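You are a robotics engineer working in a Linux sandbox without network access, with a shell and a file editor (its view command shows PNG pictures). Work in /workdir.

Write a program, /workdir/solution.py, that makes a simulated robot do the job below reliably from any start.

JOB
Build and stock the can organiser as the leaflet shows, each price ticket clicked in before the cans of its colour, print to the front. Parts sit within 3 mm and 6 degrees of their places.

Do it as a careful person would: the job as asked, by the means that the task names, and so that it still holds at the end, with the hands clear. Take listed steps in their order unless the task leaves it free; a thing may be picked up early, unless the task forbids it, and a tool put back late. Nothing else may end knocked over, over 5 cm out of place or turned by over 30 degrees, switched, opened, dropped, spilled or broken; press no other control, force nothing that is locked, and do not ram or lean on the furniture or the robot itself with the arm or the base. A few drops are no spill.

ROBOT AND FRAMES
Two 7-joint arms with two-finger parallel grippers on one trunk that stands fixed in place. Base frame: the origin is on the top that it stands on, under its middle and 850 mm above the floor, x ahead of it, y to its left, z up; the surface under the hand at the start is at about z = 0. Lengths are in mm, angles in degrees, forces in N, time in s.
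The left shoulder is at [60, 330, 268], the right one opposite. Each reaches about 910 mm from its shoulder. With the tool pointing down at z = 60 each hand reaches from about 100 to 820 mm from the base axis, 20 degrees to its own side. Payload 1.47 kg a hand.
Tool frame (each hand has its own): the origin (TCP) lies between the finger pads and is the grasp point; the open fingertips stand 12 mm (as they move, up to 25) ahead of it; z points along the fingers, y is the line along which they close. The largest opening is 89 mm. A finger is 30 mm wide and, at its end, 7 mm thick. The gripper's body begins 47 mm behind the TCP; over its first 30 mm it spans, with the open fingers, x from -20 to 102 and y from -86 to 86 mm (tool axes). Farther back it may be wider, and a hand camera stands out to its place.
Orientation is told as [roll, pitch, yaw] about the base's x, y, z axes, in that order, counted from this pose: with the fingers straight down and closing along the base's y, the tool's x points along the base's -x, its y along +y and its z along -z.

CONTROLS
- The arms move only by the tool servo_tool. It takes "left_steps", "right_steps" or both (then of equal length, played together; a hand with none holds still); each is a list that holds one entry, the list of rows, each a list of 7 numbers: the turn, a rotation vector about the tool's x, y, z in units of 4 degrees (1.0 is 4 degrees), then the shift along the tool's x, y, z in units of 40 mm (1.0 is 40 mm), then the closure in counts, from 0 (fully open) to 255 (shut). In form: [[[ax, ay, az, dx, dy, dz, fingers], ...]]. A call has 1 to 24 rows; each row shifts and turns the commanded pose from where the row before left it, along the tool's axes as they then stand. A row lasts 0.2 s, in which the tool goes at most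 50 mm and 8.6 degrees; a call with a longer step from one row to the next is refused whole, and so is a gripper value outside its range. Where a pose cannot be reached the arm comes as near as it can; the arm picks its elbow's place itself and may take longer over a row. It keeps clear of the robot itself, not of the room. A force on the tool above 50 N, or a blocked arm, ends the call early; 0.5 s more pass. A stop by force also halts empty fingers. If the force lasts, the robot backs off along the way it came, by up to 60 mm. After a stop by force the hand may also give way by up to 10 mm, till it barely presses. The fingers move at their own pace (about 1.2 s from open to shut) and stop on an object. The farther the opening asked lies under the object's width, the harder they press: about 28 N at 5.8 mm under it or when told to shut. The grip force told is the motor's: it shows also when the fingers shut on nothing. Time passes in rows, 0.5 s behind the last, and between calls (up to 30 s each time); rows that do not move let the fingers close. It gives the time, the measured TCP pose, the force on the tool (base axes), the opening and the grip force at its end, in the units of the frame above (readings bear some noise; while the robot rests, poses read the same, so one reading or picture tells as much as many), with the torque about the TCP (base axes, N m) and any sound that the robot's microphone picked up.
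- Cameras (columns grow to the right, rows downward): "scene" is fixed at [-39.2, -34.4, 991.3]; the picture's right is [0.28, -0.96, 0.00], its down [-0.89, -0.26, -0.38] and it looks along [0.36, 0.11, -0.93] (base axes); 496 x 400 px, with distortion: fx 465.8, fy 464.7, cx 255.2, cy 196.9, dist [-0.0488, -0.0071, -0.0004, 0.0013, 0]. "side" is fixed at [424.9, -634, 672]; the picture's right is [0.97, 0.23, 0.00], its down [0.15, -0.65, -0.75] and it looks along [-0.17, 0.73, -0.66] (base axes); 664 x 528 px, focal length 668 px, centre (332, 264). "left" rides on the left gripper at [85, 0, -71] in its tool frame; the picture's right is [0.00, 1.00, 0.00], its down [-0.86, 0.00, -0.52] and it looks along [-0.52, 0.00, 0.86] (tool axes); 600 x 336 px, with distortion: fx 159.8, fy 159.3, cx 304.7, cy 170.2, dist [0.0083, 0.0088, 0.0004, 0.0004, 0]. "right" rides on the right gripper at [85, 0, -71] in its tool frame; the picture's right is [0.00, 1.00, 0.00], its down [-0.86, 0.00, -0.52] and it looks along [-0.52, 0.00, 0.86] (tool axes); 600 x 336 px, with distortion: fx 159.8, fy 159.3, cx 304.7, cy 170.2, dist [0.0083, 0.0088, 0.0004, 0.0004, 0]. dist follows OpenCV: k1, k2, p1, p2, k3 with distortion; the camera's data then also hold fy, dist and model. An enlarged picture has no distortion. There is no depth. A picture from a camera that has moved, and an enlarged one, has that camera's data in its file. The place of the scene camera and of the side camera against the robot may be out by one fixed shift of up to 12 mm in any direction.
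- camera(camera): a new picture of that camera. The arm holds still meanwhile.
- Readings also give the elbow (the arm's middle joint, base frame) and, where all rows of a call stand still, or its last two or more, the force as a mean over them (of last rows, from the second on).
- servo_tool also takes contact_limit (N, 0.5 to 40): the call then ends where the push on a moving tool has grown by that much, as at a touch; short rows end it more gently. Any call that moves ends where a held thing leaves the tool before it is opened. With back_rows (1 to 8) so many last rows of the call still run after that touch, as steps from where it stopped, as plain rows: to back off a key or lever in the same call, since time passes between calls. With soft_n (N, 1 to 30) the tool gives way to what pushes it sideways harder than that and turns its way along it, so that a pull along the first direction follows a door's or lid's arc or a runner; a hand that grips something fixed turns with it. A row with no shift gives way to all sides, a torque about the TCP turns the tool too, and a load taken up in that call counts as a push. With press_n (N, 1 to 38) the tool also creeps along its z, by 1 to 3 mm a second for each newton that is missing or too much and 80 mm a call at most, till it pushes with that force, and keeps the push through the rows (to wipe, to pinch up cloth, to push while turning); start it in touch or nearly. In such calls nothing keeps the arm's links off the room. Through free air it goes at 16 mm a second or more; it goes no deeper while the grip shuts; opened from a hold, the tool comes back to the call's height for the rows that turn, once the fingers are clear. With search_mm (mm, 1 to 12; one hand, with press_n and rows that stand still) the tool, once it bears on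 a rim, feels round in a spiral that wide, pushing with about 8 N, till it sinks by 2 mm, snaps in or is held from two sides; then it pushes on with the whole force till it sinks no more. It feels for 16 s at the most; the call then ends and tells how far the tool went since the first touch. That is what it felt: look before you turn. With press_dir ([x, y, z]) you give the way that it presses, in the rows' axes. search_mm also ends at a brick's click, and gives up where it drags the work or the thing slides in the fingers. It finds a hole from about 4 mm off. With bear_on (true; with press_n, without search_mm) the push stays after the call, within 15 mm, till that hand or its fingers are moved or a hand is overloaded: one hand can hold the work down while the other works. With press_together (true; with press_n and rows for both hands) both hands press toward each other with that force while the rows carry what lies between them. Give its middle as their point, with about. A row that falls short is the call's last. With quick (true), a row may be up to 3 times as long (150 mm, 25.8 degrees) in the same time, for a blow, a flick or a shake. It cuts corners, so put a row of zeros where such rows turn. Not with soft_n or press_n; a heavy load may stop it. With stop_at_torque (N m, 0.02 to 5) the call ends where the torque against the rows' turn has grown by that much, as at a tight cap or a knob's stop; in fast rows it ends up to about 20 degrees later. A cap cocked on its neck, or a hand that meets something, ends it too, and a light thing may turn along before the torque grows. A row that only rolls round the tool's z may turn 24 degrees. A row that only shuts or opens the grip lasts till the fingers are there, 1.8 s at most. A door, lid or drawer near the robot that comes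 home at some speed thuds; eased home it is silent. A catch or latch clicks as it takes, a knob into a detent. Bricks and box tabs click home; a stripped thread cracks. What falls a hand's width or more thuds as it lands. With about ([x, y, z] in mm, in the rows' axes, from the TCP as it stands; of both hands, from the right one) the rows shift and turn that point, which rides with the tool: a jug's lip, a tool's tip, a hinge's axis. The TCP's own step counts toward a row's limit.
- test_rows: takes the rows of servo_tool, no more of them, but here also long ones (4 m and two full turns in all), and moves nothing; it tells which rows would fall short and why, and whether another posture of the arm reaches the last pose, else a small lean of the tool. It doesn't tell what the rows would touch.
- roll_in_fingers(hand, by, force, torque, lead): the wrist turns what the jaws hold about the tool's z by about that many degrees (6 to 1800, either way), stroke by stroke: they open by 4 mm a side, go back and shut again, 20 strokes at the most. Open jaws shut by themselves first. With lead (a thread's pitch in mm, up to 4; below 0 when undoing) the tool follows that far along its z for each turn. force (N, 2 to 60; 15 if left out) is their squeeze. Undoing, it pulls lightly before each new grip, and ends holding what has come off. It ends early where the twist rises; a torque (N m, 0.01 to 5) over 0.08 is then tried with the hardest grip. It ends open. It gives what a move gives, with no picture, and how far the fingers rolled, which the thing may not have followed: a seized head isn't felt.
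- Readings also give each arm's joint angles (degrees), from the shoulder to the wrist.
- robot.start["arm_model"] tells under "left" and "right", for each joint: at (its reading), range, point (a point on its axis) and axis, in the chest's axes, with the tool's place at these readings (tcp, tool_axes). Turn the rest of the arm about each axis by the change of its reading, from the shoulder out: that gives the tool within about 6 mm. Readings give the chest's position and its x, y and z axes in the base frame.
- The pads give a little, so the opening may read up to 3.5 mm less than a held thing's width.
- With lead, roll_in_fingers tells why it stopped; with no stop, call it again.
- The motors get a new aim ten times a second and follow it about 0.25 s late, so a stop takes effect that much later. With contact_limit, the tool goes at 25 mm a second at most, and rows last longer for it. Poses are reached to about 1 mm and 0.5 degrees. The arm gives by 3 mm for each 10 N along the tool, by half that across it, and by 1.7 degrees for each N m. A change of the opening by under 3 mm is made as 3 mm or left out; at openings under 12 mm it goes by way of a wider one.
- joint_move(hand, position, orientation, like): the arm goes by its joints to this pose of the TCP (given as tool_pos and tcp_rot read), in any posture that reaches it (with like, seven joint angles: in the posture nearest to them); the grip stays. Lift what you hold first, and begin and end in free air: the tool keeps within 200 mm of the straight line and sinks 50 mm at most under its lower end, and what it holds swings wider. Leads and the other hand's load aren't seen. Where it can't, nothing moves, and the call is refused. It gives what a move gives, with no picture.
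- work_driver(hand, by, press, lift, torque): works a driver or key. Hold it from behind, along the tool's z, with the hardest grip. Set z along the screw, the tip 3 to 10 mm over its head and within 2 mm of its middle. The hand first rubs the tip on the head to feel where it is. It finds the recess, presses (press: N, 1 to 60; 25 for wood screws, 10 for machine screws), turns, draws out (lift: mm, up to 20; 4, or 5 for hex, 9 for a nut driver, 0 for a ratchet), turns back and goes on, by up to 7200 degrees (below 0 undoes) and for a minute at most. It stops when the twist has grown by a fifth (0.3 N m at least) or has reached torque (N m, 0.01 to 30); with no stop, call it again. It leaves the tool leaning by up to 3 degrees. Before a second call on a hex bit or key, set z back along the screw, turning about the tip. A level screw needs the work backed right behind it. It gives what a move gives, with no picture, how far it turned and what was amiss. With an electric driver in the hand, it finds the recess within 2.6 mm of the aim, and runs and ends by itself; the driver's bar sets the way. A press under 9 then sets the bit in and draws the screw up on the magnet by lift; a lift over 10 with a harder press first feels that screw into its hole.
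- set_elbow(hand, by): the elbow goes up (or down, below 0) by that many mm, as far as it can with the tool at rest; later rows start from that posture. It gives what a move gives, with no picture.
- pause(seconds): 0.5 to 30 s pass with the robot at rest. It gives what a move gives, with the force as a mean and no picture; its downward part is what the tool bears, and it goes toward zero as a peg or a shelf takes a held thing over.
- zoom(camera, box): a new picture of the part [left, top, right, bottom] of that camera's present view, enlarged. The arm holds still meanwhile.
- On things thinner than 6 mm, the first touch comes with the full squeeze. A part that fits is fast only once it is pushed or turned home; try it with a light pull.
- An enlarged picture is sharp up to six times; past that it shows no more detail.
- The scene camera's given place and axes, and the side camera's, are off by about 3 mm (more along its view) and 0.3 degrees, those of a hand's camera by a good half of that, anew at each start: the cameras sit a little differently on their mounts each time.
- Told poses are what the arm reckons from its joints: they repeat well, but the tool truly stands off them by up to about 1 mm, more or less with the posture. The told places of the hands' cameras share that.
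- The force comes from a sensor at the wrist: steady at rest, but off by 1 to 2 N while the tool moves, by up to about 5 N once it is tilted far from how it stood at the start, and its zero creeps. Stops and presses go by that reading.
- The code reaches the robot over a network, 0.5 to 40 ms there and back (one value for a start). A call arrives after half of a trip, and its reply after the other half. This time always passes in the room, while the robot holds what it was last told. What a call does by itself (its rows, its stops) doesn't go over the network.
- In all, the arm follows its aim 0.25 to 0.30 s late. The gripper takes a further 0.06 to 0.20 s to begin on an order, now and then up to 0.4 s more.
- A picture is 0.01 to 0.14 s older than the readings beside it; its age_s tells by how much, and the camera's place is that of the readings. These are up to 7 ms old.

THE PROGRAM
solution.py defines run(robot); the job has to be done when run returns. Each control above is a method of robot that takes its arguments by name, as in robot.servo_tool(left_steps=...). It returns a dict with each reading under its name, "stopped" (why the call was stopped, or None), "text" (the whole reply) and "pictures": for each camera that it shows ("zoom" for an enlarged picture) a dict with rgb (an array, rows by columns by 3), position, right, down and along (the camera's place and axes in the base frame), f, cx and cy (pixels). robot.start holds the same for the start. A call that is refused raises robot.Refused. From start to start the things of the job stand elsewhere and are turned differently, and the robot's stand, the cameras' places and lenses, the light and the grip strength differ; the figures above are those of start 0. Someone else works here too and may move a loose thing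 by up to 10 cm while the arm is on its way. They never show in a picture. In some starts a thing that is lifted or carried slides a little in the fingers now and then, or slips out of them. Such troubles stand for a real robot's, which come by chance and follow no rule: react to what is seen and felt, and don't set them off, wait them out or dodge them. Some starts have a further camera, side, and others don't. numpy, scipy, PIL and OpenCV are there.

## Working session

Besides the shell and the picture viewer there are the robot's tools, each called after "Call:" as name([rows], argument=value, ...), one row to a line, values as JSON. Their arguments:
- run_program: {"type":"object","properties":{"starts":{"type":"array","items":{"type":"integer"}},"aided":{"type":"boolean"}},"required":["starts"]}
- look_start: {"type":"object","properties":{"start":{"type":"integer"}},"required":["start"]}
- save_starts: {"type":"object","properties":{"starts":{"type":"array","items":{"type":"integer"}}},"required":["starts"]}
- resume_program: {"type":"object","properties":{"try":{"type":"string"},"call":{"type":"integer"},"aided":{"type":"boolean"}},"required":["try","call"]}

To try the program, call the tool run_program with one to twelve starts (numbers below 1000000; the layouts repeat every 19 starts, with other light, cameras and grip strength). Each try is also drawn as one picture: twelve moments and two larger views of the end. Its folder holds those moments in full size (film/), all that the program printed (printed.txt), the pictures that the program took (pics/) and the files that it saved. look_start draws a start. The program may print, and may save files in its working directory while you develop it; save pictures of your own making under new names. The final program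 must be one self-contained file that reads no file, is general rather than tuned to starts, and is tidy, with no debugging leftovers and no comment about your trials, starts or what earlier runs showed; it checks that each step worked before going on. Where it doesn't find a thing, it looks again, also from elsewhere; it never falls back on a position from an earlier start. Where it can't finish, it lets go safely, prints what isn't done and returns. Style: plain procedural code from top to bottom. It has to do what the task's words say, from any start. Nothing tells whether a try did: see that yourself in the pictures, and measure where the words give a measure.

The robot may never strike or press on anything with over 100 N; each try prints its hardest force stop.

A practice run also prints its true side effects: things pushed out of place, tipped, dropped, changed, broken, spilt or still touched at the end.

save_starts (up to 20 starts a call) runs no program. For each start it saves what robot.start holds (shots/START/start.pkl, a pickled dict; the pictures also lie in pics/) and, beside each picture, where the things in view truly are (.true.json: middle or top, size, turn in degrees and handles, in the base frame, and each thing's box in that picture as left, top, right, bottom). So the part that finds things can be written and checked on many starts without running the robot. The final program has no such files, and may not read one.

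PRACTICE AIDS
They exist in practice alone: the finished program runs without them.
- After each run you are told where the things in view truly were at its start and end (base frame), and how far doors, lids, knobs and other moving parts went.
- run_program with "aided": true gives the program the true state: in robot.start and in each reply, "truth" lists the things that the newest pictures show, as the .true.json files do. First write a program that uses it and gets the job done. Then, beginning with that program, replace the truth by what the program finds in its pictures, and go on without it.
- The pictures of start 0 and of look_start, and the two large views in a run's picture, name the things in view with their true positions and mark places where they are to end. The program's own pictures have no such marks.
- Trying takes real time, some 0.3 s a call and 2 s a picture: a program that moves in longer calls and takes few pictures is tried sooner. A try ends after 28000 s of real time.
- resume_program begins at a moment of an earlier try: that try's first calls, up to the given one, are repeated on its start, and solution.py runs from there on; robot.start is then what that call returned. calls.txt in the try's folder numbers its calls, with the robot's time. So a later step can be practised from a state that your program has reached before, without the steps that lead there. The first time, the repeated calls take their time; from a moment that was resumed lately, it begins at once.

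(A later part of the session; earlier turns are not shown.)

```bash
cd /workdir && cat src/b_plan.py
```

```text
# ---------------------------------------------------------------------------------------------
# Planning

def other(hand):
    return "left" if hand == "right" else "right"


def travel_time(a, b):
    change = np.abs(a - b)
    return (change.max(-1) + 0.15 * change.sum(-1)) / 60


def route(cell, hand, start, goal):
    """Postures to pass on the way to the goal, each reached by a straight joint move, or None."""
    held = cell.held[hand]
    blocks = obstacles(cell, held and held.part, spread=12)
    idle = arm_as_balls(cell, other(hand), joints_of(cell, other(hand)))
    balls = tool_balls(round(float(reading(cell, hand, "finger_gap"))))
    if held:
        balls = np.r_[balls, load_balls(held.part.kind, held.in_hand)]

    def spare(joints):
        tools = link_frames(hand, joints)[:, 7]
        return np.c_[tool_gaps(blocks, tools, balls) - 8, arm_gaps(blocks, hand, joints, idle) - 15]

    def free(a, b):
        joints = np.linspace(a, b, int(np.abs(a - b).max() / 3) + 3)
        allowed = np.minimum(spare(joints[[0, -1]]).min(0), 0) - 2
        return all((spare(some) > allowed).all() for some in (joints[1::5], joints))

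    if free(start, goal):
        return [goal]
    rng = np.random.default_rng(0)
    share = rng.uniform(0, 1, (400, 1))
    stops = start + share * (goal - start) + rng.normal(size=(400, 7)) * rng.uniform(4, 35, (400, 1))
    for end in (start, goal):
        raised = np.array([shift(z=z) for z in (40, 90, 150)]) @ link_frames(hand, end)[0, 7]
        stops = np.r_[stops, follow(hand, [end] * 3, raised, 8)[0]]
    stops = stops[in_range(stops) & (link_frames(hand, stops)[:, 7, 2, 2] < -0.5)]
    stops = stops[spare(stops).min(1) > 8]
    stops = stops[np.argsort(travel_time(start, stops) + travel_time(stops, goal))][:120]
    from_start, to_goal = [], []
    for stop in stops:
        first, second = free(start, stop), free(stop, goal)
        if first and second:
            return [stop, goal]
        from_start += [stop] * first
        to_goal += [stop] * second
    pairs = sorted(((a, b) for a in from_start for b in to_goal), key=lambda pair: travel_time(*pair))
    return next(([a, b, goal] for a, b in pairs[:120] if free(a, b)), None)


def stances(blocks, hand, idle, pose, offset):
    """Postures this far off a pose from which the servo can go straight to it, with costs."""
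    top = joints = postures(hand, shift(*offset) @ pose)
    fine, cost = np.ones(len(top), bool), np.zeros(len(top))
    for rest in np.linspace(offset, 0, int(np.ceil(np.linalg.norm(offset) / 45)) + 1):
        if not fine.any():
            return top[:0], cost[:0]
        joints, reached, agility = follow(hand, joints, shift(*rest) @ pose, 3)
        room = arm_gaps(blocks, hand, joints, idle).min(1)
        fine &= reached & in_range(joints) & (room > 6) & (agility > 0.06)
        margin = np.minimum(joints - JOINT_LOW, JOINT_HIGH - joints).min(1)
        cost = np.maximum(cost, np.maximum(45 - room, 0) ** 2 / 150 + np.maximum(0.2 - agility, 0) * 40
                          + np.maximum(8 - margin, 0) / 4 + np.abs(joints[:, [2, 4]]).sum(1) / 90)
    return top[fine], cost[fine]


def rest_posture(cell, hand):
    """A high posture as far out as there is room, with the bulge of the shoulder turned to the back."""
    blocks = obstacles(cell)
    joints = np.array([(85, -8, heading - 85, 85, 0, 95, -130) for heading in range(-25, 30, 5)], float)
    frames = link_frames(hand, joints)
    room = np.minimum(gaps(blocks, *link_balls(hand, frames, range(2, 6))),
                      tool_gaps(blocks, frames[:, 7], tool_balls(FULL_GAP))).min(1)
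    return joints[np.argmax(np.minimum(room, 50))]


def grasp(kind, spin, lean):
    """The tool's pose in the part's frame, leaning about the line along which the fingers close."""
    if kind == "ticket":
        # By its two ends, and a little to the front, where the dividers leave room.
        hold = upright(0, -4, SIZES[kind][2] + 2, spin + 90)
    else:
        hold = upright(0, 0, SIZES[kind][2] - 14, spin)
    return hold @ turn("y", lean) @ DOWN @ shift(z=-10)


def leans(kind):
    sizes = (7, 10, 14, 20, 30) if kind == "ticket" else (15, 30, 45)
    return [0] + [side * size for size in sizes for side in (1, -1)]


def all_grasps(kind):
    """Every way to hold a plate or ticket, each with a cost: by its faces from any side, or by two edges."""
    width, thickness, height = SIZES[kind]
    found = [(grasp(kind, spin, lean), abs(lean) / 5) for lean in leans(kind) for spin in (0, 180)]
    sides = ([(x, height - 14, 0) for x in {0, *TABS[kind]}] + [(x, 0, 180) for x in TABS[kind]]
             + [(side * (width / 2 - 14), height / 2, side * 90) for side in (1, -1)])
    for (x, z, side), lean, spin, back in product(sides, (0, 25, -25, 45, -45), (0, 180), (10, 21)):
        tool = shift(x, 0, z) @ turn("y", side + lean) @ turn("z", spin) @ DOWN @ shift(z=-back)
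        found.append((tool, abs(lean) / 5 + back / 3))
    levels, spins = ([height / 2], (0, 180)) if kind == "divider" else ((2, 15, height - 12), (90, -90))
    for z, face, spin, lean, depth in product(levels, (90, -90), spins, (0, 15, -15, 35, -35), (thickness / 2, 10)):
        tips = shift(z=z) @ turn("x", face) @ turn("z", spin) @ shift(z=depth) @ turn("y", lean)
        back = fingertip(grip_width(kind, tips)) + 15 * np.sin(np.radians(abs(lean))) + 0.4
        found.append((tips @ shift(z=-back), abs(lean) / depth + 12 - depth / 2))
    palm = tool_balls(FULL_GAP)[tool_balls(FULL_GAP)[:, 2] < -50]
    room = tool_gaps([block(shift(), SIZES[kind])], np.array([tool for tool, _ in found]), palm)[:, 0]
    return [option for option, free in zip(found, room) if free > 3]


def grip_width(kind, tool):
    """How wide a part is between the fingers, given the tool's pose in its frame."""
    return SIZES[kind][np.argmax(np.abs(tool[:3, 1]))]


def open_gap(width):
    return width + (18 if width < 9 else 11)


def release_gap(width):
    return width + (12 if width < 9 else 6)


def held_part(part, tool):
    return SimpleNamespace(part=part, in_hand=inverse(tool), width=grip_width(part.kind, tool))


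def stands(part):
    return tilt_of(part.pose) < 8


def grasp_frame(part):
    """A part that nearly stands straight, or nearly lies flat, is taken as if it did so exactly."""
    if stands(part):
        return levelled(part.pose)
    slant = np.degrees(np.cross(part.pose[:3, 1], (0, 0, np.sign(part.pose[2, 1]))))
    middle = shift(*transform(part.pose, [(0, 0, SIZES[part.kind][2] / 2)])[0])
    return middle @ nudge([0, 0, 0, *slant * (np.linalg.norm(slant) < 5)]) @ inverse(middle) @ part.pose


def carry_height(cell, part):
    """How far a part is lifted to pass over everything between its two places."""
    tallest = max(SIZES[item.kind][2] for item in cell.parts
                  if item.kind != "can" or part.kind in ("can", "ticket"))
    return tallest + SAG + 4 + (0 if part.kind == "can" else TAB_DEPTH)


def spins_of(kind):
    return np.arange(0, 360, 3.75 if kind == "can" else 180)


def way_in(tools):
    """The steepest direction from which the open fingers can slide over a part."""
    closing = tools[..., :3, 1]
    return unit((0, 0, 1) - closing * closing[..., 2:])


def room_for(blocks, tools, gap, distances=(0, 12, 30, 60)):
    """The room that the open hand has at these distances on its way in to each of the poses."""
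    poses = np.tile(tools, (len(distances), 1, 1, 1))
    poses[..., :3, 3] += np.multiply.outer(distances, way_in(tools))
    return tool_gaps(blocks, poses.reshape(-1, 4, 4), tool_balls(gap)).min(1).reshape(-1, len(tools)).min(0)


def untried(cell, hand, joints):
    """Which of these postures are unlike those that have failed."""
    return np.array([all(np.abs(posture - failed).max() > 12 for failed in cell.failed[hand]) for posture in joints], bool)


def stances_over(cell, hand, part, tool, room):
    """Postures over a pose of the tool that have not failed before: rows of joint angles and cost."""
    idle = arm_as_balls(cell, other(hand), cell.rest[other(hand)])
    joints, cost = stances(obstacles(cell, part), hand, idle, tool, (0, 0, carry_height(cell, part)))
    return np.c_[joints, cost + max(9 - room, 0) ** 2 / 5][untried(cell, hand, joints)]


def stations(cell, hand, part, tools, gap, wanted=()):
    """Ways to stand over these poses of the tool, one for each spin of a part: spin, posture and cost."""
    spins, room = spins_of(part.kind), room_for(obstacles(cell, part), tools, gap)
    chosen, found = [], []
    for i in np.argsort(-room):
        distinct = all(abs(wrapped(spins[i] - spin)) > 25 for spin in chosen)
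        if room[i] > np.clip(room.max() - 1, -1, 1.5) and (distinct or spins[i] % 180 in wanted):
            chosen.append(spins[i])
            found += [(spins[i], *row) for row in stances_over(cell, hand, part, tools[i], room[i])]
    return np.reshape(found, (-1, 9))


def turning_cost(kind, angles):
    """Plates and cans look the same when turned half round, but a ticket is printed on one face only."""
    if kind == "ticket":
        return (angles % 360 != 0) * 1e6
    return (angles % 180 != 0) * 20


def new_plan(part, hand, tool, posture, cost):
    return SimpleNamespace(part=part, hand=hand, grasp=tool, posture=posture, cost=cost, stopover=None)


def plan_transfer(cell, part, seat, deeper=0):
    """Choose the hand, the grasp and the posture for taking a part that is to go to a pose, or None."""
    best = None
    for lean in leans(part.kind):
        grasps = shift(z=-deeper) @ np.array([grasp(part.kind, spin, lean) for spin in spins_of(part.kind)])
        width = grip_width(part.kind, grasps[0])
        for hand in sorted(HANDS, key=lambda name: name != cell.active):
            effort = abs(lean) / 5 + (hand != cell.active) * 3
            if best and best.cost < effort + 9:
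                continue
            puts = stations(cell, hand, part, seat @ grasps, release_gap(width))
            if not len(puts):
                continue
            picks = stations(cell, hand, part, grasp_frame(part) @ grasps, open_gap(width), puts[:, 0] % 180)
            if not len(picks):
                continue
            cost = (effort + turning_cost(part.kind, picks[:, None, 0] - puts[:, 0])
                    + (picks[:, 8] + travel_time(joints_of(cell, hand), picks[:, 1:8]))[:, None]
                    + puts[:, 8] + travel_time(picks[:, None, 1:8], puts[:, 1:8]))
            i, j = np.unravel_index(np.argmin(cost), cost.shape)
            if cost[i, j] < (best.cost if best else 1e3):
                tool = shift(z=-deeper) @ grasp(part.kind, picks[i, 0], lean)
                best = new_plan(part, hand, tool, picks[i, 1:8], cost[i, j])
                best.lean, best.put, best.spin = lean, puts[j, 1:8], picks[i, 0] - puts[j, 0]  # DEV
    return best


def plan_delivery(cell, hand, held, seat):
    """The spin that a held part will have at a pose, the posture over it and the cost, or None."""
    kind = held.part.kind
    tools = np.array([seat @ turn("z", spin) @ inverse(held.in_hand) for spin in spins_of(kind)])
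    if tilt_of(tools[0] @ DOWN) > 50:
        return None
    puts = stations(cell, hand, held.part, tools, release_gap(held.width), wanted=[0])
    cost = puts[:, 8] + turning_cost(kind, puts[:, 0]) + travel_time(joints_of(cell, hand), puts[:, 1:8])
    if not len(puts) or cost.min() > 1e3:
        return None
    best = puts[np.argmin(cost)]
    return SimpleNamespace(spin=best[0], posture=best[1:8], cost=cost.min())


def in_reach(cell, part, seat):
    """Whether any hand could put a part into a seat, once it held it from the top."""
    return any(plan_delivery(cell, hand, held_part(part, grasp(part.kind, spin, lean)), seat)
               for lean in leans(part.kind) for hand in HANDS for spin in (0, 180))


def hands_clear(kind, giving, taking):
    """Whether one hand can take a part by one grasp while the other holds it by another."""
    a = tool_balls(release_gap(grip_width(kind, giving)))
    b = tool_balls(open_gap(grip_width(kind, taking)))
    gap = cdist(transform(giving, a[:, :3]), transform(taking, b[:, :3])) - a[:, 3:] - b[:, 3]
    return gap.min() > 4 and gap[a[:, 3] > 10][:, b[:, 3] > 10].min() > 30


def hand_overs(kind, tool):
    """How often a part that is held by this grasp has to change hands before it is held from the top."""
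    if tilt_of(tool @ DOWN) < 50:
        return 0
    tops = [shift(x) @ grasp(kind, spin, lean) for x in TABS[kind] for spin in (0, 180) for lean in (0, 25, -25)]
    return 1 if any(hands_clear(kind, tool, top) for top in tops) else 2


def plan_pick_up(cell, part, seat):
    """Choose the hand, the grasp and the posture for picking up a plate or ticket however it lies, or None."""
    if part.kind == "can" or not in_reach(cell, part, seat):
        return None
    blocks, pose = obstacles(cell, part), grasp_frame(part)
    lowest = transform(pose, profile(part.kind))[:, 2].min() - abs(pose[2, 1]) * SIZES[part.kind][1] / 2
    floor = block(shift(*pose[:2, 3], min(lowest, CARRIER_TOP) - 50), (400, 400, 50))
    options = []
    for tool, cost in all_grasps(part.kind):
        tilt, gap = tilt_of(pose @ tool @ DOWN), open_gap(grip_width(part.kind, tool))
        if tilt < 62 and room_for(blocks + [floor], (pose @ tool)[None], gap)[0] > 0.5:
            room = room_for(blocks, (pose @ tool)[None], gap, (6, 18, 36, 60))[0]
            options.append((20 + cost + tilt / 8 + 10 * hand_overs(part.kind, tool), tool, room))
    best = None
    for (effort, tool, room), hand in product(sorted(options, key=lambda option: option[0]), HANDS):
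        if best and best.cost < effort + 3:
            break
        if hand_overs(part.kind, tool) == 0 and not plan_delivery(cell, hand, held_part(part, tool), seat):
            effort += 12
        for row in stances_over(cell, hand, part, pose @ tool, room):
            if not best or effort + row[7] < best.cost:
                best = new_plan(part, hand, tool, row[:7], effort + row[7])
                best.lean = "fallen", tilt_of(pose @ tool @ DOWN), hand_overs(part.kind, tool), grip_width(part.kind, tool), room, len(options)  # DEV
    return best


def strain(joints):
    return np.abs((joints - EASY_JOINTS) / EASY_SPAN).max(1)


def plan_meeting(cell, part, grasps):
    """Where in the air both hands can hold a part by these grasps: its pose, and the postures to start from."""
    left, right = grasps["left"], grasps["right"]
    across = unit(right[:3, 2] - left[:3, 2])
    ahead = unit(np.cross(left[:3, 2] + 0.01 * left[:3, 0], across))
    middle = shift(*(left[:3, 3] + right[:3, 3]) / 2)
    middle[:3, :3] = np.transpose([ahead, across, np.cross(ahead, across)])
    rng = np.random.default_rng(0)
    draws = rng.uniform((300, -130, 270, -45, -65, -50), (450, 130, 430, 45, 65, 50), (1200, 6))
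    poses = np.array([nudge(draw) for draw in draws]) @ inverse(middle)
    blocks, strains = obstacles(cell, part), np.zeros(len(poses))
    for hand in HANDS:
        tools = poses @ grasps[hand]
        joints, reached = solve_arm(hand, np.tile(EASY_JOINTS, (len(poses), 1)), tools @ shift(z=-35))
        free = tool_gaps(blocks, tools, tool_balls(FULL_GAP)).min(1) > 25
        strains = np.maximum(strains, np.where(reached & free, strain(joints), np.inf))
    for pose in poses[np.argsort(strains)[:min(15, np.sum(strains < 1.3))]]:
        idle, starts = arm_as_balls(cell, other(cell.active), cell.rest[other(cell.active)]), {}
        for hand in (cell.active, other(cell.active)):
            tool = pose @ grasps[hand]
            joints, cost = stances(blocks, hand, idle, tool, -70 * tool[:3, 2])
            usable = (strain(joints) < 1) & untried(cell, hand, joints)
            if not usable.any():
                break
            starts[hand] = joints[usable][np.argmin(cost[usable])]
            idle = arm_as_balls(cell, hand, follow(hand, [starts[hand]], tool, 6)[0][0])
        if len(starts) == 2:
            log(cell, "  meeting", strains.min(), pose, starts["left"], starts["right"])  # DEV
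            return pose, starts
    log(cell, "  no meeting", strains.min())  # DEV
    return None


def plan_hand_over(cell, seat):
    """The grasp with which the other hand is to take over the held part, and where they meet, or None."""
    held, taker = cell.held[cell.active], other(cell.active)
    kind, giving, options = held.part.kind, inverse(held.in_hand), []
    for taking, cost in all_grasps(kind) if kind != "can" else ():
        if hands_clear(kind, giving, taking):
            delivery = plan_delivery(cell, taker, held_part(held.part, taking), seat)
            options.append((cost + (delivery.cost if delivery else 60 + 20 * abs(hand_overs(kind, taking) - 1)), taking))
    log(cell, "  hand-over options", len(options), sorted(option[0] for option in options)[:3])  # DEV
    for _, taking in sorted(options, key=lambda option: option[0])[:20]:
        meeting = plan_meeting(cell, held.part, {cell.active: giving, taker: taking})
        if meeting:
            return SimpleNamespace(grasp=taking, pose=meeting[0], postures=meeting[1])
    return None


def seat_pose(base, step):
    _, _, x, y, yaw = LEAFLET[step]
    return base @ upright(x, y, 0, yaw)


def spare_parts(cell, step):
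    """The loose parts that would do for a step: those that lie about, then the farthest first."""
    def order(part):
        distance = apart(part.pose, cell.base)[0]
        return stands(part) and distance > 120, -distance

    parts = [part for part in cell.parts if part.step is None and (part.kind, part.colour) == LEAFLET[step][:2]]
    return sorted(parts, key=order)


def imagine(cell, **changes):
    return SimpleNamespace(**{**vars(cell), **changes})


def free_slots(cell, part):
    """The places in the rack or on the tray where such a part has stood, and none stands now."""
    others = [item.pose for item in cell.parts if item is not part]
    return [slot for kind, slot in cell.vacated
            if kind == part.kind and all(apart(slot, pose)[0] > 35 for pose in others)]


def stopovers(cell, part, seat):
    """The free slots from which a part could be taken to its seat."""
    for slot, spin in product(free_slots(cell, part), (0, 180) if part.kind == "ticket" else (0,)):
        moved = SimpleNamespace(kind=part.kind, pose=slot @ turn("z", spin))
        later = imagine(cell, parts=[moved if item is part else item for item in cell.parts])
        if plan_transfer(later, moved, seat):
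            yield moved.pose


def plan_stopover(cell, part, seat):
    """Plan to bring a part to a slot from which it can be taken to its seat, or None."""
    for slot in stopovers(cell, part, seat):
        plan = plan_transfer(cell, part, slot)
        if plan:
            plan.stopover = slot
            return plan
    return None


def plan_step(cell, step):
    """Plan the next move for a step, with as much room to the furniture as can be had, or None."""
    seat = seat_pose(cell.base, step)
    for planners in ((plan_transfer, plan_stopover), (plan_pick_up,)):
        for cell.margins, planner, part in product(MARGINS, planners, spare_parts(cell, step)):
            plan = (planner if stands(part) else plan_pick_up)(cell, part, seat)
            if plan:
                return plan
    return None


def hardest_step(cell, base, limit):
    """The cost of the hardest outer part that is still to come, were the base at this pose."""
    worst = 0
    for step in reversed(range(len(LEAFLET))):
        kind, _, _, y, _ = LEAFLET[step]
        spare = [part for part in spare_parts(cell, step) if stands(part)][-1:]
        if spare and kind != "can" and abs(y) >= 66 and worst < limit:
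            built = [SimpleNamespace(kind=LEAFLET[i][0], pose=seat_pose(base, i)) for i in range(step)]
            plan = plan_transfer(imagine(cell, base=base, parts=built + spare), spare[0], seat_pose(base, step))
            worst = max(worst, plan.cost if plan else np.inf)
    return worst


def best_slide(cell):
    """How far ahead the base has to be slid so that the hands can reach all of its places."""
    best, lowest = 0, np.inf
    for distance in (0, 25, -25, 45, -45, 70, 100):
        if lowest < 22 or abs(distance) > 45 and lowest < np.inf:
            break
        cost = hardest_step(cell, shift(distance) @ cell.base, lowest - 4)
        if cost < lowest - 4:
            best, lowest = distance, cost
        log(cell, "   slide", distance, cost)  # DEV
    return best
```

```bash
cd /workdir && cat src/c_move.py src/z_dev.py build.sh
```

```text
# ---------------------------------------------------------------------------------------------
# Moving

def call(cell, control, **arguments):
    """Use one of the robot's controls and keep its readings."""
    reply = getattr(cell.robot, control)(**arguments)
    cell.readings.update(reply)
    cell.heard += [sound for sound in ("snap", "thud") if sound in str(reply.get("heard"))]
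    for hand, held in cell.held.items():
        if held:
            held.part.pose = tool_pose(cell, hand) @ held.in_hand
    return reply


def reading(cell, hand, name):
    return np.array(cell.readings[f"{hand}_{name}"], float)


def joints_of(cell, hand):
    return reading(cell, hand, "joint angles")


def tool_pose(cell, hand):
    return shift(*reading(cell, hand, "tool_pos")) @ turn("xyz", reading(cell, hand, "tcp_rot")) @ DOWN


def holds(cell, hand):
    return reading(cell, hand, "finger_gap") > 0.7 * cell.held[hand].width - 1.3


def counts_for(gap):
    return int(np.clip(round((FULL_GAP - gap) / GAP_PER_COUNT), 0, SHUT))


def servo_rows(cell, hand, rows, **options):
    """Play rows of turn and shift with the fingers as last ordered. Returns why they were stopped."""
    rows = [[*map(float, row), cell.counts[hand]] for row in rows]
    for first in range(0, len(rows), 24):
        reply = call(cell, "servo_tool", **{f"{hand}_steps": [rows[first:first + 24]]}, **options)
        if reply["stopped"]:
            cell.aim[hand] = tool_pose(cell, hand)
            return reply["stopped"]
    return None


def servo(cell, hand, *legs, **options):
    """Move in straight lines. Each leg is a pose and the length of a row on the way to it."""
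    rows = []
    for goal, stride in legs:
        step = inverse(cell.aim[hand]) @ goal
        twist = Rotation.from_matrix(step[:3, :3]).as_rotvec()
        distance, angle = apart(cell.aim[hand], goal)
        count = int(np.ceil(max(distance / stride, angle / 8, 1)))
        for i in range(count):
            along = Rotation.from_rotvec(-twist * i / count).apply(step[:3, 3])
            rows.append(np.r_[np.degrees(twist) / 4, along / 40] / count)
        cell.aim[hand] = goal
    return servo_rows(cell, hand, rows, **options)


def set_fingers(cell, hand, gap):
    if cell.counts[hand] != counts_for(gap):
        cell.counts[hand] = counts_for(gap)
        servo_rows(cell, hand, [np.zeros(6)])


def travel(cell, hand, goal):
    """Bring an arm to a posture on a way that is clear. Returns why it was stopped."""
    corners = route(cell, hand, joints_of(cell, hand), goal)
    if corners is None:
        log(cell, "NO WAY", hand, joints_of(cell, hand), goal)  # DEV
        return "no clear way"
    # Only on short moves does the arm surely keep to the straight line between two postures.
    stops = [joints_of(cell, hand)]
    for corner in corners:
        places = link_frames(hand, np.linspace(stops[-1], corner, 9))[:, 7, :3, 3]
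        length = np.linalg.norm(np.diff(places, axis=0), axis=1).sum()
        count = int(max(length / 230, np.abs(corner - stops[-1])[:6].max() / 50)) + 1
        stops += list(np.linspace(stops[-1], corner, count + 1)[1:])
    for joints in stops[1:]:
        pose = link_frames(hand, joints)[0, 7]
        angles = Rotation.from_matrix((pose @ DOWN)[:3, :3]).as_euler("xyz", degrees=True)
        try:
            reply = call(cell, "joint_move", hand=hand, position=pose[:3, 3].tolist(),
                         orientation=angles.tolist(), like=joints.tolist())
        except cell.robot.Refused as refusal:
            log(cell, "REFUSED", hand, joints, str(refusal)[:200])  # DEV
            return str(refusal)
        cell.aim[hand] = tool_pose(cell, hand) if reply["stopped"] else pose
        if reply["stopped"] or np.abs(joints_of(cell, hand) - joints)[4:].max() > 60:
            return reply["stopped"] or "the arm took another posture"
    return None


def arrive(cell, hand, posture):
    """Travel to a posture, and note it as one to avoid if that fails. Returns whether the arm is there."""
    stopped = travel(cell, hand, posture)
    if stopped and (not cell.held[hand] or holds(cell, hand)):
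        cell.failed[hand].append(posture)
    return not stopped


def take_turn(cell, hand):
    """Make room for this arm by sending the other one to its rest."""
    if np.abs(joints_of(cell, other(hand)) - cell.rest[other(hand)]).max() > 5:
        stopped = travel(cell, other(hand), cell.rest[other(hand)])
        if stopped:
            raise RuntimeError(f"the {other(hand)} arm cannot get out of the way: {stopped}")
        cell.rest[other(hand)] = joints_of(cell, other(hand))
    cell.active = hand


def hover(cell, hand, poses):
    """Bring a hand to the one of these poses that is easiest to take. Returns whether it did."""
    take_turn(cell, hand)
    blocks = obstacles(cell)
    idle = arm_as_balls(cell, other(hand), joints_of(cell, other(hand)))
    options = []
    for pose in poses:
        if tool_gaps(blocks, pose[None], tool_balls(FULL_GAP)).min() > 10:
            joints, cost = stances(blocks, hand, idle, pose, (0, 0, 0))
            options += zip(cost + travel_time(joints_of(cell, hand), joints), joints)
    options.sort(key=lambda option: option[0])
    return any(travel(cell, hand, joints) is None for _, joints in options[:3])


import time as _time
_T0 = _time.time()
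def _fmt(x):
    if isinstance(x, np.ndarray) and x.shape == (4, 4):
        return "<%.1f %.1f %.1f|%.1f>" % (*x[:3, 3], yaw_of(x))
    if isinstance(x, np.ndarray) and x.ndim == 0: x = float(x)
    if isinstance(x, (np.ndarray, list, tuple)):
        return "(" + " ".join(_fmt(v) for v in x) + ")"
    if isinstance(x, (float, np.floating)):
        return ("%.2f" if abs(x) < 1 else "%.1f") % x
    return str(x)
def log(cell, *items, verbose=False):
    with open("log.txt", "a") as f:
        f.write("%4.0f #%d v%d %s%s\n" % (cell.readings["t"], _N[0], len(_V) - 1, "~" if verbose else "", " ".join(_fmt(x) for x in items)))
def heard(cell):
    return {k: v for k, v in cell.readings.items() if "sound" in k or "heard" in k}
def truth(cell, part, pose=None):
    things = cell.readings.get("truth")
    if not things: return ""
    things = things["things"] if isinstance(things, dict) else things
    c = transform(part.pose if pose is None else pose, [(0, 0, (SIZES[part.kind][2] - (0 if part.kind == "can" else TAB_DEPTH)) / 2)])[0]
    t = min(things, key=lambda t: np.linalg.norm(t["centre"] - c))
    d = np.round(t["centre"] - c, 1)
    if np.linalg.norm(d) > 45: return ""
    return "true d%s yaw %d tilt %s" % (_fmt(d), (t["yaw"] - yaw_of(part.pose if pose is None else pose) + 90) % 180 - 90, t.get("tilt"))
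_N = [0]
_call = call
def call(cell, control, **arguments):
    reply = _call(cell, control, **arguments)
    _N[0] += 1
    with open("replies.txt", "a") as f:
        f.write("#%d %s %s\n%s\n" % (_N[0], control, str(arguments)[:420], reply["text"][:1500]))
    if reply["stopped"] and ("contact_limit" not in arguments or "held" in reply["stopped"]): log(cell, "STOP", control, reply["stopped"][:110], verbose="it sank" in reply["stopped"])
    if reply.get("heard") not in (None, "snap"): log(cell, "HEARD", reply["heard"])
    return reply
import pickle as _pickle, copy as _copy, sys as _sys
_V = []
_look = look
def look(cell, camera, pose=None, size=None):
    view = _look(cell, camera, pose, size)
    state = _copy.deepcopy({k: v for k, v in vars(cell).items() if k not in ("robot", "readings")})
    state["readings"] = {k: v for k, v in cell.readings.items() if k != "pictures"}
    _V.append(dict(state=state, camera=camera, why=_sys._getframe(1).f_code.co_name, covers=list(view.covers)))
    with open("views.pkl", "ab") as f: _pickle.dump(_V[-1], f)
    return view
#!/bin/bash
# build.sh [final]
cd /workdir
if [ "$1" = final ]; then cat src/[a-e]_*.py | grep -v '# DEV$' > solution.py
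else cat src/[a-e]_*.py src/z_dev.py > solution.py; fi
python3 -c "import ast;ast.parse(open('solution.py').read())" && wc -l solution.py
```

```bash
cd /workdir && cat src/d_see.py
```

```text
# ---------------------------------------------------------------------------------------------
# Seeing

LEVEL = (9, 9, 0, 0, 0, 9)


def camera_pose(picture):
    pose = shift(*picture["position"])
    pose[:3, :3] = np.transpose([picture["right"], picture["down"], picture["along"]])
    return pose


def as_view(picture, correction):
    """A picture with its colour cast and exposure evened out, and the camera that took it."""
    image = picture["rgb"].astype(np.float32)
    pixels = image.reshape(-1, 3)[::7] + 1
    cast = np.median(pixels / pixels.mean(1, keepdims=True), 0)
    image = image / cast
    return SimpleNamespace(image=(image / np.median(pixels.mean(1))).astype(np.float32),
                           pose=camera_pose(picture) @ correction, f=picture["f"],
                           centre=np.array([picture["cx"], picture["cy"]]), covers=[])


def project(view, points):
    seen = transform(inverse(view.pose), points)
    return seen[..., :2] / np.maximum(seen[..., 2:], 1e-3) * view.f + view.centre


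def sample(image, pixels):
    """The image's values at these places (rows by columns by 2), NaN outside of it."""
    pixels = np.clip(pixels, -99, 9999).astype(np.float32)
    return cv2.remap(image, pixels[..., 0], pixels[..., 1], cv2.INTER_LINEAR,
                     borderMode=cv2.BORDER_CONSTANT, borderValue=(np.nan,) * 3)


def hidden(view, points):
    """Which points have something known between them and the camera."""
    covered = np.zeros(len(points), bool)
    for item in view.covers:
        size = item.half + (item.radius, item.radius, 0)
        start = transform(item.inward, points)
        way = transform(item.inward, [view.pose[:3, 3]]) - start + 1e-9
        a, b = (-size - start) / way, (size - start) / way
        enter, leave = np.minimum(a, b).max(1), np.maximum(a, b).min(1)
        if item.radius > 0:
            pace = np.linalg.norm(way[:, :2], axis=1)
            nearest = -(start * way)[:, :2].sum(1) / pace ** 2
            miss = np.linalg.norm((start + nearest[:, None] * way)[:, :2], axis=1)
            chord = np.sqrt(np.maximum(item.radius ** 2 - miss ** 2, 0)) / pace
            enter, leave = np.maximum(enter, nearest - chord), np.minimum(leave, nearest + chord)
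        covered |= (np.maximum(enter, 0.01) < leave) & (enter < 1)
    return covered


def edge_points(corners, colour, spacing):
    """Points along a closed outline: each row holds the place, the direction, and the colour inside."""
    rows = []
    for a, b in zip(corners, np.roll(corners, -1, 0)):
        length = np.linalg.norm(b - a)
        count = int(max(length / spacing, 3))
        for share in (np.arange(count) + 1) / (count + 1):
            rows.append([*(a + share * (b - a)), *((b - a) / length), *TINTS[colour]])
    return np.array(rows)


def silhouette(view, pose, corners, colour, spacing):
    """Edge points round a convex body as this view shows it, in the body's frame."""
    pixels = project(view, transform(pose, corners)).astype(np.float32)
    hull = cv2.convexHull(pixels, clockwise=False, returnPoints=False)[:, 0]
    return edge_points(corners[hull], colour, spacing)


def rectangle(width, depth, z=0.0):
    """Corners in the order that the edge points of an outline seen from above need."""
    return np.array([(-1, -1, 0), (-1, 1, 0), (1, 1, 0), (1, -1, 0)]) * (width / 2, depth / 2, 0) + (0, 0, z)


def facing(view, pose):
    """How squarely the camera faces the front of a part, from -1 (its back) to 1."""
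    sight = transform(inverse(pose), [view.pose[:3, 3]])[0]
    return -sight[1] / np.linalg.norm(sight)


def part_edges(view, pose, kind, colour):
    """Edge points round a plate or ticket, with its tabs if it has fallen, and round its label."""
    width, thickness, height = SIZES[kind]
    cut = CORNER_CUTS[kind]
    corners = np.r_[rectangle(width, thickness), rectangle(width, thickness, height - cut),
                    rectangle(width - 2 * cut, thickness, height)]
    edges = silhouette(view, pose, corners, colour, 4)
    for tab in TABS[kind] if pose[2, 2] < 0.8 else ():
        corners = np.r_[rectangle(TAB_WIDTH, 4), rectangle(TAB_WIDTH, 4, -TAB_DEPTH)] + (tab, 0, 0)
        edges = np.r_[edges, silhouette(view, pose, corners, colour, 3)]
        edges = edges[(np.abs(edges[:, 0] - tab) > TAB_WIDTH / 2 + 1) | (np.abs(edges[:, 2]) > 0.5)]
    if kind == "ticket" and facing(view, pose) > 0.15:
        label = [(side * LABEL[0] / 2, -thickness / 2, LABEL[top]) for side, top in ((-1, 1), (-1, 2), (1, 2), (1, 1))]
        return np.r_[edges, edge_points(np.array(label), "white", 3)]
    return edges


def base_edges(view, pose, slots):
    body = np.r_[rectangle(*BASE_SIZE[:2]), rectangle(*BASE_SIZE[:2], -BASE_SIZE[2])]
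    rows = [edge_points(transform(slot, rectangle(*SLOT_SIZE)), "black", 5) for slot in slots]
    return np.concatenate([silhouette(view, pose, body, "black", 10)] + rows)


def measure_edges(view, pose, edges, reach):
    """Find each edge point in the picture, up to so many mm from where the pose puts it.

    Returns the points that are in view, their normals in the picture, where they were found
    along these normals, and how distinct they are.
    """
    points = transform(pose, edges[:, :3])
    pixels = project(view, points)
    along = project(view, transform(pose, edges[:, :3] + edges[:, 3:6])) - pixels
    along /= np.linalg.norm(along, axis=1, keepdims=True) + 1e-9
    normals = along[:, ::-1] * (1, -1)
    scale = view.f / np.linalg.norm(pose[:3, 3] - view.pose[:3, 3])
    span = max(reach * scale, 2.0)
    offsets = np.arange(-np.ceil(span) - 2, np.ceil(span) + 2.1, 0.5)
    lines = pixels[:, None] + offsets[:, None] * normals[:, None]
    colours = sum(sample(view.image, lines + side * along[:, None]) for side in (-1, 0, 1)) / 3
    profile = (colours * edges[:, None, 6:]).sum(2)
    usable = np.isfinite(profile).all(1) & ~hidden(view, points)
    if not usable.any():
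        return edges[:0, :3], normals[:0], offsets[:0], offsets[:0]
    profile, brightness = profile[usable], colours[usable].mean(2)
    fall = cv2.GaussianBlur(profile[:, :-4] - profile[:, 4:], (5, 1), 1)
    offsets, rows = offsets[2:-2], np.arange(len(fall))
    best = np.argmax((fall * (1 - 0.5 * (offsets / offsets[-1]) ** 2))[:, 1:-1], 1) + 1
    before, peak, after = fall[rows, best - 1], fall[rows, best], fall[rows, best + 1]
    fine = np.clip(0.5 * (before - after) / np.minimum(before - 2 * peak + after, -1e-6), -1, 1)
    found = (pixels * normals).sum(1)[usable] + offsets[best] + 0.5 * fine
    contrast = peak / (brightness[rows, best + 2] + 0.15)
    return edges[usable, :3], normals[usable], found, np.clip((contrast - 0.04) / 0.12, 0, 1)


def edge_errors(view, pose, measured):
    points, normals, found, _ = measured
    return (project(view, transform(pose, points)) * normals).sum(1) - found


def fit_pose(views, pose, edges_of, doubt=LEVEL, reaches=(5, 2.5, 1.2)):
    """Shift and turn a pose until the edges lie on those in the pictures.

    The doubt says how far the pose may be out along and about each of its own axes.
    Returns the pose and the share of the edge points in view that agree with it.
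    """
    scale = np.mean([view.f / np.linalg.norm(pose[:3, 3] - view.pose[:3, 3]) for view in views])
    values, fitted = np.zeros(7), pose

    def errors_at(trial):
        return np.concatenate([edge_errors(view, trial, some) for view, some in zip(views, measured)])

    def residuals(trial):
        # The last unknown is how much blur and glare make the outline swell.
        errors = errors_at(pose @ nudge(trial[:6] * doubt)) / scale + 0.6 * np.tanh(trial[6] / 2)
        return np.r_[np.arcsinh(errors * 8 / reach) * reach / 8 * weights, 0.7 * trial]

    for reach in reaches:
        measured = [measure_edges(view, fitted, edges_of(view, fitted), reach) for view in views]
        weights = np.concatenate([some[3] for some in measured])
        if weights.sum() < 8:
            return pose, 0.0
        values = least_squares(residuals, values).x
        fitted = pose @ nudge(values[:6] * doubt)
    return fitted, np.mean((np.abs(errors_at(fitted)) < max(0.7 * scale, 0.8)) & (weights > 0.2))


def camera_correction(views, base, slots):
    """How a camera sits on its mount, from views of the base between which the hand has turned."""
    values = np.zeros(12)
    told = [view.pose for view in views]
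    for reach in (6, 3, 1.2):
        pose = base @ nudge(values[6:])
        measured = [measure_edges(view, pose, base_edges(view, pose, slots), reach) for view in views]

        def residuals(trial):
            errors = [trial * (0.3, 0.3, 0.3, 3, 3, 3, 0, 0, 3, 3, 3, 0)]
            for view, start, some in zip(views, told, measured):
                view.pose = start @ nudge(trial[:6])
                errors.append(edge_errors(view, base @ nudge(trial[6:]), some) * some[3])
            return np.concatenate(errors)

        values = least_squares(residuals, values, loss="soft_l1", f_scale=reach / 4).x
    return nudge(values[:6])


def carried(pose, edges):
    return np.c_[transform(pose, edges[:, :3]), edges[:, 3:6] @ pose[:3, :3].T, edges[:, 6:]]


def top_edges(kind, colour):
    """Edge points round the top face of a plate or ticket."""
    width, thickness, height = SIZES[kind]
    return edge_points(rectangle(width - 2 * CORNER_CUTS[kind], thickness, height), colour, 3)


def rim_edges(radii):
    angles = np.radians(np.arange(0, 360, 3))
    across, along = np.c_[np.cos(angles), np.sin(angles), 0 * angles], np.c_[np.sin(angles), -np.cos(angles), 0 * angles]
    return np.concatenate([np.c_[across * radius + (0, 0, SIZES["can"][2]), along, np.tile(TINTS["white"], (120, 1))]
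                           for radius in radii])


def search(view, edges, middle, radius, yaws=(0,), count=1, grain=2.0, lines=False):
    """The upright poses round a middle at which these level edges match the picture best, with scores.

    With lines, it does not matter which side of an edge is the brighter one.
    """
    def directions(x, y):
        return np.stack([x * x - y * y, 2 * x * y] if lines else [x, y], -1)

    extent = int(np.linalg.norm(edges[:, :2], axis=1).max() / grain) + 2
    span = int(radius / grain)
    grid = np.arange(-span - extent, span + extent + 1) * grain
    plane = np.dstack([*np.meshgrid(grid, grid), np.zeros((len(grid),) * 2)]) + middle
    blur = max(0.3 * grain * view.f / np.linalg.norm(view.pose[:3, 3] - middle), 0.7)
    smooth = cv2.GaussianBlur(view.image, (0, 0), blur)
    layers = []
    for level in np.unique(edges[:, [2, 6, 7, 8]], axis=0):
        colours = sample(smooth, project(view, plane + (0, 0, level[0])))
        tint = (colours @ level[1:]).astype(np.float32)
        x, y = cv2.Sobel(tint, -1, 1, 0) / 4, cv2.Sobel(tint, -1, 0, 1) / 4
        size = np.hypot(x, y) + (0.04 + 0.1 * colours.mean(2)) * (0.25 if lines else 1)
        slope = np.nan_to_num(directions(x / size, y / size))
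        layers.append((slope, edges[(edges[:, [2, 6, 7, 8]] == level).all(1)]))
    scores = np.zeros((len(yaws), 2 * span + 1, 2 * span + 1), np.float32)
    for score, yaw in zip(scores, yaws):
        for slope, some in layers:
            some = carried(turn("z", yaw), some)
            columns, rows = np.round(some[:, :2].T / grain).astype(int) + extent
            stencil = np.zeros((2 * extent + 1, 2 * extent + 1, 2), np.float32)
            np.add.at(stencil, (rows, columns), directions(some[:, 4], -some[:, 3]))
            score += cv2.matchTemplate(slope, stencil, cv2.TM_CCORR) / len(edges)
    best, found = scores.max(0), []
    for _ in range(count):
        row, column = np.unravel_index(np.argmax(best), best.shape)
        place = middle + grain * np.array([column - span, row - span, 0])
        found.append((upright(*place, yaws[np.argmax(scores[:, row, column])]), best[row, column]))
        best[max(row - 12, 0):row + 13, max(column - 12, 0):column + 13] = -1
    return found


def fit_can(view, pose, reach=6):
    """Find a standing can by its lid, whose pull tab also tells how it is turned. Returns pose and score."""
    rim = rim_edges(RIM_RADII)
    lid = np.r_[rim, edge_points(rectangle(*PULL_TAB[0]) + PULL_TAB[1], "white", 0.2)]
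    (pose, _), = search(view, rim, pose[:3, 3], reach, grain=0.4, lines=True)
    (pose, _), = search(view, lid, pose[:3, 3], 3, np.arange(0, 360, 4), grain=0.6, lines=True)
    return search(view, lid, pose[:3, 3], 1.3, yaw_of(pose) + np.arange(-4, 5), grain=0.3, lines=True)[0]


def surface_colours(view, pose, points, normals):
    """The colours at those points of a body's surface that face the camera."""
    world = transform(pose, points)
    sight = view.pose[:3, 3] - world
    facing = (sight * (normals @ pose[:3, :3].T)).sum(1) > 0.12 * np.linalg.norm(sight, axis=1)
    colours = sample(view.image, project(view, world)[None])[0]
    return colours[facing & np.isfinite(colours).all(1) & ~hidden(view, world)]


def can_colour(view, pose):
    """The colour of a can's shoulder and side, or None if it is none of the three."""
    rings = ((25.3, 103, 0.5), (26.5, 97, 0), (26.5, 88, 0), (26.5, 78, 0), (26.5, 68, 0))
    rows = np.array([(r * np.cos(a), r * np.sin(a), z, np.cos(a), np.sin(a), up)
                     for r, z, up in rings for a in np.radians(np.arange(0, 360, 6))])
    colours = surface_colours(view, pose, rows[:, :3], rows[:, 3:])
    if len(colours) < 15:
        return None
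    warmth = (colours[:, 0] - colours[:, 2]) / (colours.sum(1) + 0.3)
    low, high = np.percentile(warmth, (30, 70))
    view.note = (round(low, 2), round(high, 2), round(np.percentile(colours.mean(1), 30), 2), len(colours))  # DEV
    if high > 0.12:
        return "orange"
    if low < -0.08:
        return "blue"
    return "black" if np.percentile(colours.mean(1), 30) < 0.6 else None


def ticket_colour(view, pose):
    top = np.array([(x, y, SIZES["ticket"][2]) for x in range(-18, 19, 2) for y in (-1, 0, 1)])
    colours = surface_colours(view, pose, top, np.tile((0, 0, 1), (len(top), 1)))
    if len(colours) < 15:
        return None
    warmth = np.median((colours[:, 0] - colours[:, 2]) / (colours.sum(1) + 0.3))
    view.note = (warmth, np.median(colours))  # DEV
    return "orange" if warmth > 0.12 else "blue" if warmth < -0.1 else "black"


def shows_print(view, pose):
    """Whether the face of a ticket that the camera sees bears the white price label."""
    side = -np.sign(facing(view, pose))
    points = np.array([(x, 4 * side, z) for x in range(-18, 19, 2) for z in range(8, 25, 2)])
    top = np.array([(x, 0, SIZES["ticket"][2]) for x in range(-18, 19, 2)])
    face = surface_colours(view, pose, points, np.tile((0, side, 0), (len(points), 1)))
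    edge = surface_colours(view, pose, top, np.tile((0, 0, 1), (len(top), 1)))
    if len(face) < 30 or len(edge) < 5 or abs(facing(view, pose)) < 0.15:
        return None
    view.note = (np.percentile(face.min(1), 70), np.median(edge.min(1)))  # DEV
    return np.percentile(face.min(1), 70) > 1.5 * np.median(edge.min(1))


def look(cell, camera, pose=None, size=None):
    """An enlarged view that takes in a box standing on a pose, or else all that the camera sees."""
    lens = cell.robot.start["pictures"][camera]
    frame = np.array(lens["rgb"].shape[1::-1])
    low, high = np.zeros(2), frame
    if camera in HANDS:
        call(cell, "pause", seconds=0.5)
    if pose is not None:
        mount = tool_pose(cell, camera) @ cell.mounts[camera] if camera in HANDS else camera_pose(lens)
        sight = SimpleNamespace(pose=mount, f=lens["f"], centre=(lens["cx"], lens["cy"]))
        corners = transform(pose, np.r_[rectangle(*size[:2]), rectangle(*size)])
        pixels = np.clip(project(sight, corners), 0, frame)
        half = max(np.max(np.ptp(pixels, axis=0) / frame), 0.17) * frame / 2
        middle = np.clip((pixels.min(0) + pixels.max(0)) / 2, half, frame - half)
        low, high = middle - half, middle + half
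    reply = call(cell, "zoom", camera=camera, box=[int(value) for value in (*low, *high)])
    view = as_view(reply["pictures"]["zoom"], cell.corrections.get(camera, np.eye(4)))
    view.calibrated = camera in cell.corrections
    for hand in HANDS:
        tool, gap = tool_pose(cell, hand), reading(cell, hand, "finger_gap")
        view.covers += [block(tool @ shift(0, side * (gap / 2 + 8), -50), (30, 15, 50 + fingertip(gap)))
                        for side in (-1, 1)] + [block(tool @ shift(z=-200), (44, 120, 160))]
    view.covers += [part_block(part, -3 if part.kind == "can" else -1) for part in cell.parts]
    return view


def group_edges(view, pose, members):
    """Edge points of several parts, each given with its pose in the frame of the group."""
    return np.concatenate([np.zeros((0, 9))] + [
        carried(local, part_edges(view, pose @ local, part.kind, part.colour)) for part, local in members])


def empty_slots(cell):
    taken = [part.step for part in cell.parts]
    return [seat_pose(np.eye(4), step) @ shift(tab)
            for step, (kind, *_) in enumerate(LEAFLET) if step not in taken for tab in TABS[kind]]


def fit_base(cell, view, pose, reaches=(5, 2.5, 1.2)):
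    """Fit the base, with the plates that stand in it."""
    members = [(part, seat_pose(np.eye(4), part.step)) for part in cell.parts
               if part.step is not None and part.kind != "can"]

    def edges_of(_, trial):
        return np.r_[base_edges(view, trial, empty_slots(cell)), group_edges(view, trial, members)]

    level = upright(*pose[:2, 3], BASE_SIZE[2], yaw_of(pose))
    pose, _ = fit_pose([view], level, edges_of, reaches=reaches[:2])
    # Until a camera has been calibrated, it may be out along its line of sight.
    pose, share = fit_pose([view], pose, edges_of, (9, 9, 0 if view.calibrated else 1.5, 0, 0, 9), reaches[1:])
    return upright(*pose[:2, 3], BASE_SIZE[2], yaw_of(pose)), share


def fit_parts(view, pose, parts, doubt=LEVEL, reaches=(5, 2.5, 1.2)):
    """Fit parts that keep their places to each other. Returns the move that does it, and the share."""
    members = [(part, inverse(pose) @ part.pose) for part in parts]
    fitted, share = fit_pose([view], pose, lambda _, trial: group_edges(view, trial, members), doubt, reaches)
    return fitted @ inverse(pose), share


def fit_freely(views, part, pose, reaches, doubt=(6, 6, 6, 12, 12, 12)):
    """Fit a part that may lie in any way to several views. Returns the pose and the share."""
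    middle = shift(z=SIZES[part.kind][2] / 2)

    def edges_of(view, trial):
        return carried(inverse(middle), part_edges(view, trial @ inverse(middle), part.kind, part.colour))

    fitted, share = fit_pose(views, pose @ middle, edges_of, doubt, reaches)
    return fitted @ inverse(middle), share


def slope_field(views, colour, twins, axes):
    """At each point of a grid, the way in which the views show the colour to grow, leaving out its twins."""
    grid = np.stack(np.meshgrid(*axes, indexing="ij"), -1)
    field = np.zeros(grid.shape, np.float32)
    for view in views:
        image = cv2.GaussianBlur(view.image, (0, 0), 1.5)
        for twin in twins:
            width, thickness, height = np.add(SIZES[twin.kind], (3, 3, 1.5))
            corners = transform(twin.pose, np.r_[rectangle(width, thickness), rectangle(width, thickness, height)])
            cv2.fillConvexPoly(image, cv2.convexHull(project(view, corners).astype(np.int32)), (np.nan,) * 3)
        colours = sample(image, project(view, grid).reshape(len(grid), -1, 2)).reshape(grid.shape)
        tint = colours @ TINTS[colour]
        slope = np.stack(np.gradient(tint if colour == "black" else np.maximum(tint, 0)), -1)
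        size = np.linalg.norm(slope, axis=3) + 0.02 + 0.05 * colours.mean(3)
        field += np.nan_to_num(slope / size[..., None]) / len(views)
    return field


def search_freely(views, part, twins, middle, radius=130, grain=2.5):
    """Poses round a middle at which the outline of a plate or ticket, lying in any way, matches the views."""
    low = np.r_[middle[:2] - radius, -5]
    axes = [np.arange(start, start + span, grain) for start, span in zip(low, (2 * radius, 2 * radius, 115))]
    sharp = slope_field(views, part.colour, twins, axes)
    centre = shift(z=SIZES[part.kind][2] / 2)
    edges = carried(inverse(centre), edge_points(profile(part.kind), part.colour, SIZES[part.kind][0] / 7))
    inward = np.cross(edges[:, 3:6], (0, 1, 0))

    def scores(poses, field):
        places = np.clip((transform(poses, edges[:, :3]) - low) / grain + 0.5, 0, np.subtract(field.shape[:3], 1))
        slopes = field[tuple(np.moveaxis(places.astype(int), 2, 0))]
        return ((slopes @ poses[:, :3, :3]) * inward).sum(2).mean(1)

    def scatter(count, distance, degrees):
        moves = np.tile(np.eye(4), (count, 1, 1))
        moves[:, :3, :3] = Rotation.from_rotvec(np.radians(rng.normal(0, degrees, (count, 3)))).as_matrix()
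        moves[:, :3, 3] = rng.normal(0, distance, (count, 3))
        return moves

    # Many random poses on the top or a carrier: nearly flat, on a side edge, or anyhow. The best are improved.
    rng = np.random.default_rng(0)
    yaws = np.array([turn("z", yaw) for yaw in range(360)])[rng.integers(0, 360, 70000)]
    poses = np.concatenate([yaws @ lie @ scatter(len(yaws), 0, spread)
                            for lie, spread in ((turn("x", 90), 9), (turn("y", 90), 2), (np.eye(4), 150))])
    poses[:, 2, 3] = rng.uniform(0, 22, len(poses)) - transform(poses, edges[:, :3])[..., 2].min(1)
    poses[:, :2, 3] = middle[:2] + rng.uniform(-radius, radius, (len(poses), 2)) * 0.85
    for count, blur in ((6000, 4), (3000, 3), (1500, 2.5), (800, 2), (500, 1.5), (400, 1)):
        field = gaussian_filter(sharp, np.array([blur, blur, blur, 0]) / grain)
        poses = poses[np.argsort(-scores(poses, field))[:count]]
        for _ in range(4):
            trials = np.r_[poses, np.tile(poses, (5, 1, 1)) @ scatter(5 * count, 0.6 * blur, 1.6 * blur)]
            poses = trials[scores(trials, field).reshape(6, count).argmax(0) * count + np.arange(count)]
    found = []
    for pose in poses[np.argsort(-scores(poses, sharp))]:
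        if all(apart(pose, item)[0] > 6 or pose[:3, 2] @ item[:3, 2] < 0.96 for item in found):
            found.append(pose)
    return [pose @ inverse(centre) for pose in found[:6]]


def spot_part(cell, views, part, middle):
    """The pose in which these views show a plate or ticket round a middle, however it lies, or None."""
    poses = search_freely(views, part, [item for item in cell.parts if item.colour == part.colour], middle)
    for view, z in zip(views, (CARRIER_TOP, CARRIER_TOP + TAB_DEPTH) * 2):
        standing = search(view, top_edges(part.kind, part.colour), np.r_[middle[:2], z], 130, range(0, 180, 3), 5)
        poses += [pose for pose, _ in standing if all(apart(pose, item.pose)[0] > 22 for item in cell.parts)][:2]
    spins = (0, 180) if part.kind == "ticket" else (0,)
    fits = [fit_freely(views, part, pose @ turn("z", spin), (2, 1.2)) for pose in poses + [part.pose] for spin in spins]
    fits.sort(key=lambda fit: -fit[1])
    fits += [fit_freely(views, part, pose, (5, 2.5, 1.2)) for pose in [fit[0] for fit in fits[:4]] + [part.pose]]
    pose, share = max((fit for fit in fits if all(apart(fit[0], item.pose)[0] > 12 for item in cell.parts)),
                      key=lambda fit: fit[1], default=(None, 0))
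    log(cell, "spotted", part.kind, part.colour, pose, share, "tilt", np.degrees(np.arccos(pose[2, 2])), truth(cell, part, pose), [fit[1] for fit in fits])  # DEV
    return pose if share > 0.48 else None


def spot_can(cell, views, part, middle):
    """The pose in which these views show a standing can round a middle, or None."""
    rim, best, highest = rim_edges(RIM_RADII[::2]), None, 0.25
    for view, z in product(views[:2], (0, CARRIER_TOP)):
        for pose, _ in search(view, rim, np.r_[middle[:2], z], 130, count=8, grain=1.5, lines=True):
            colours = [can_colour(some, pose) for some in views]
            if colours.count(part.colour) > 1 and all(apart(pose, item.pose)[0] > 24 for item in cell.parts):
                score = np.mean([search(some, rim, pose[:3, 3], 2, grain=1, lines=True)[0][1] for some in views])
                log(cell, "can spotted", pose, score, colours, verbose=True)  # DEV
                if score > highest:
                    best, highest = pose, score
    return best
```

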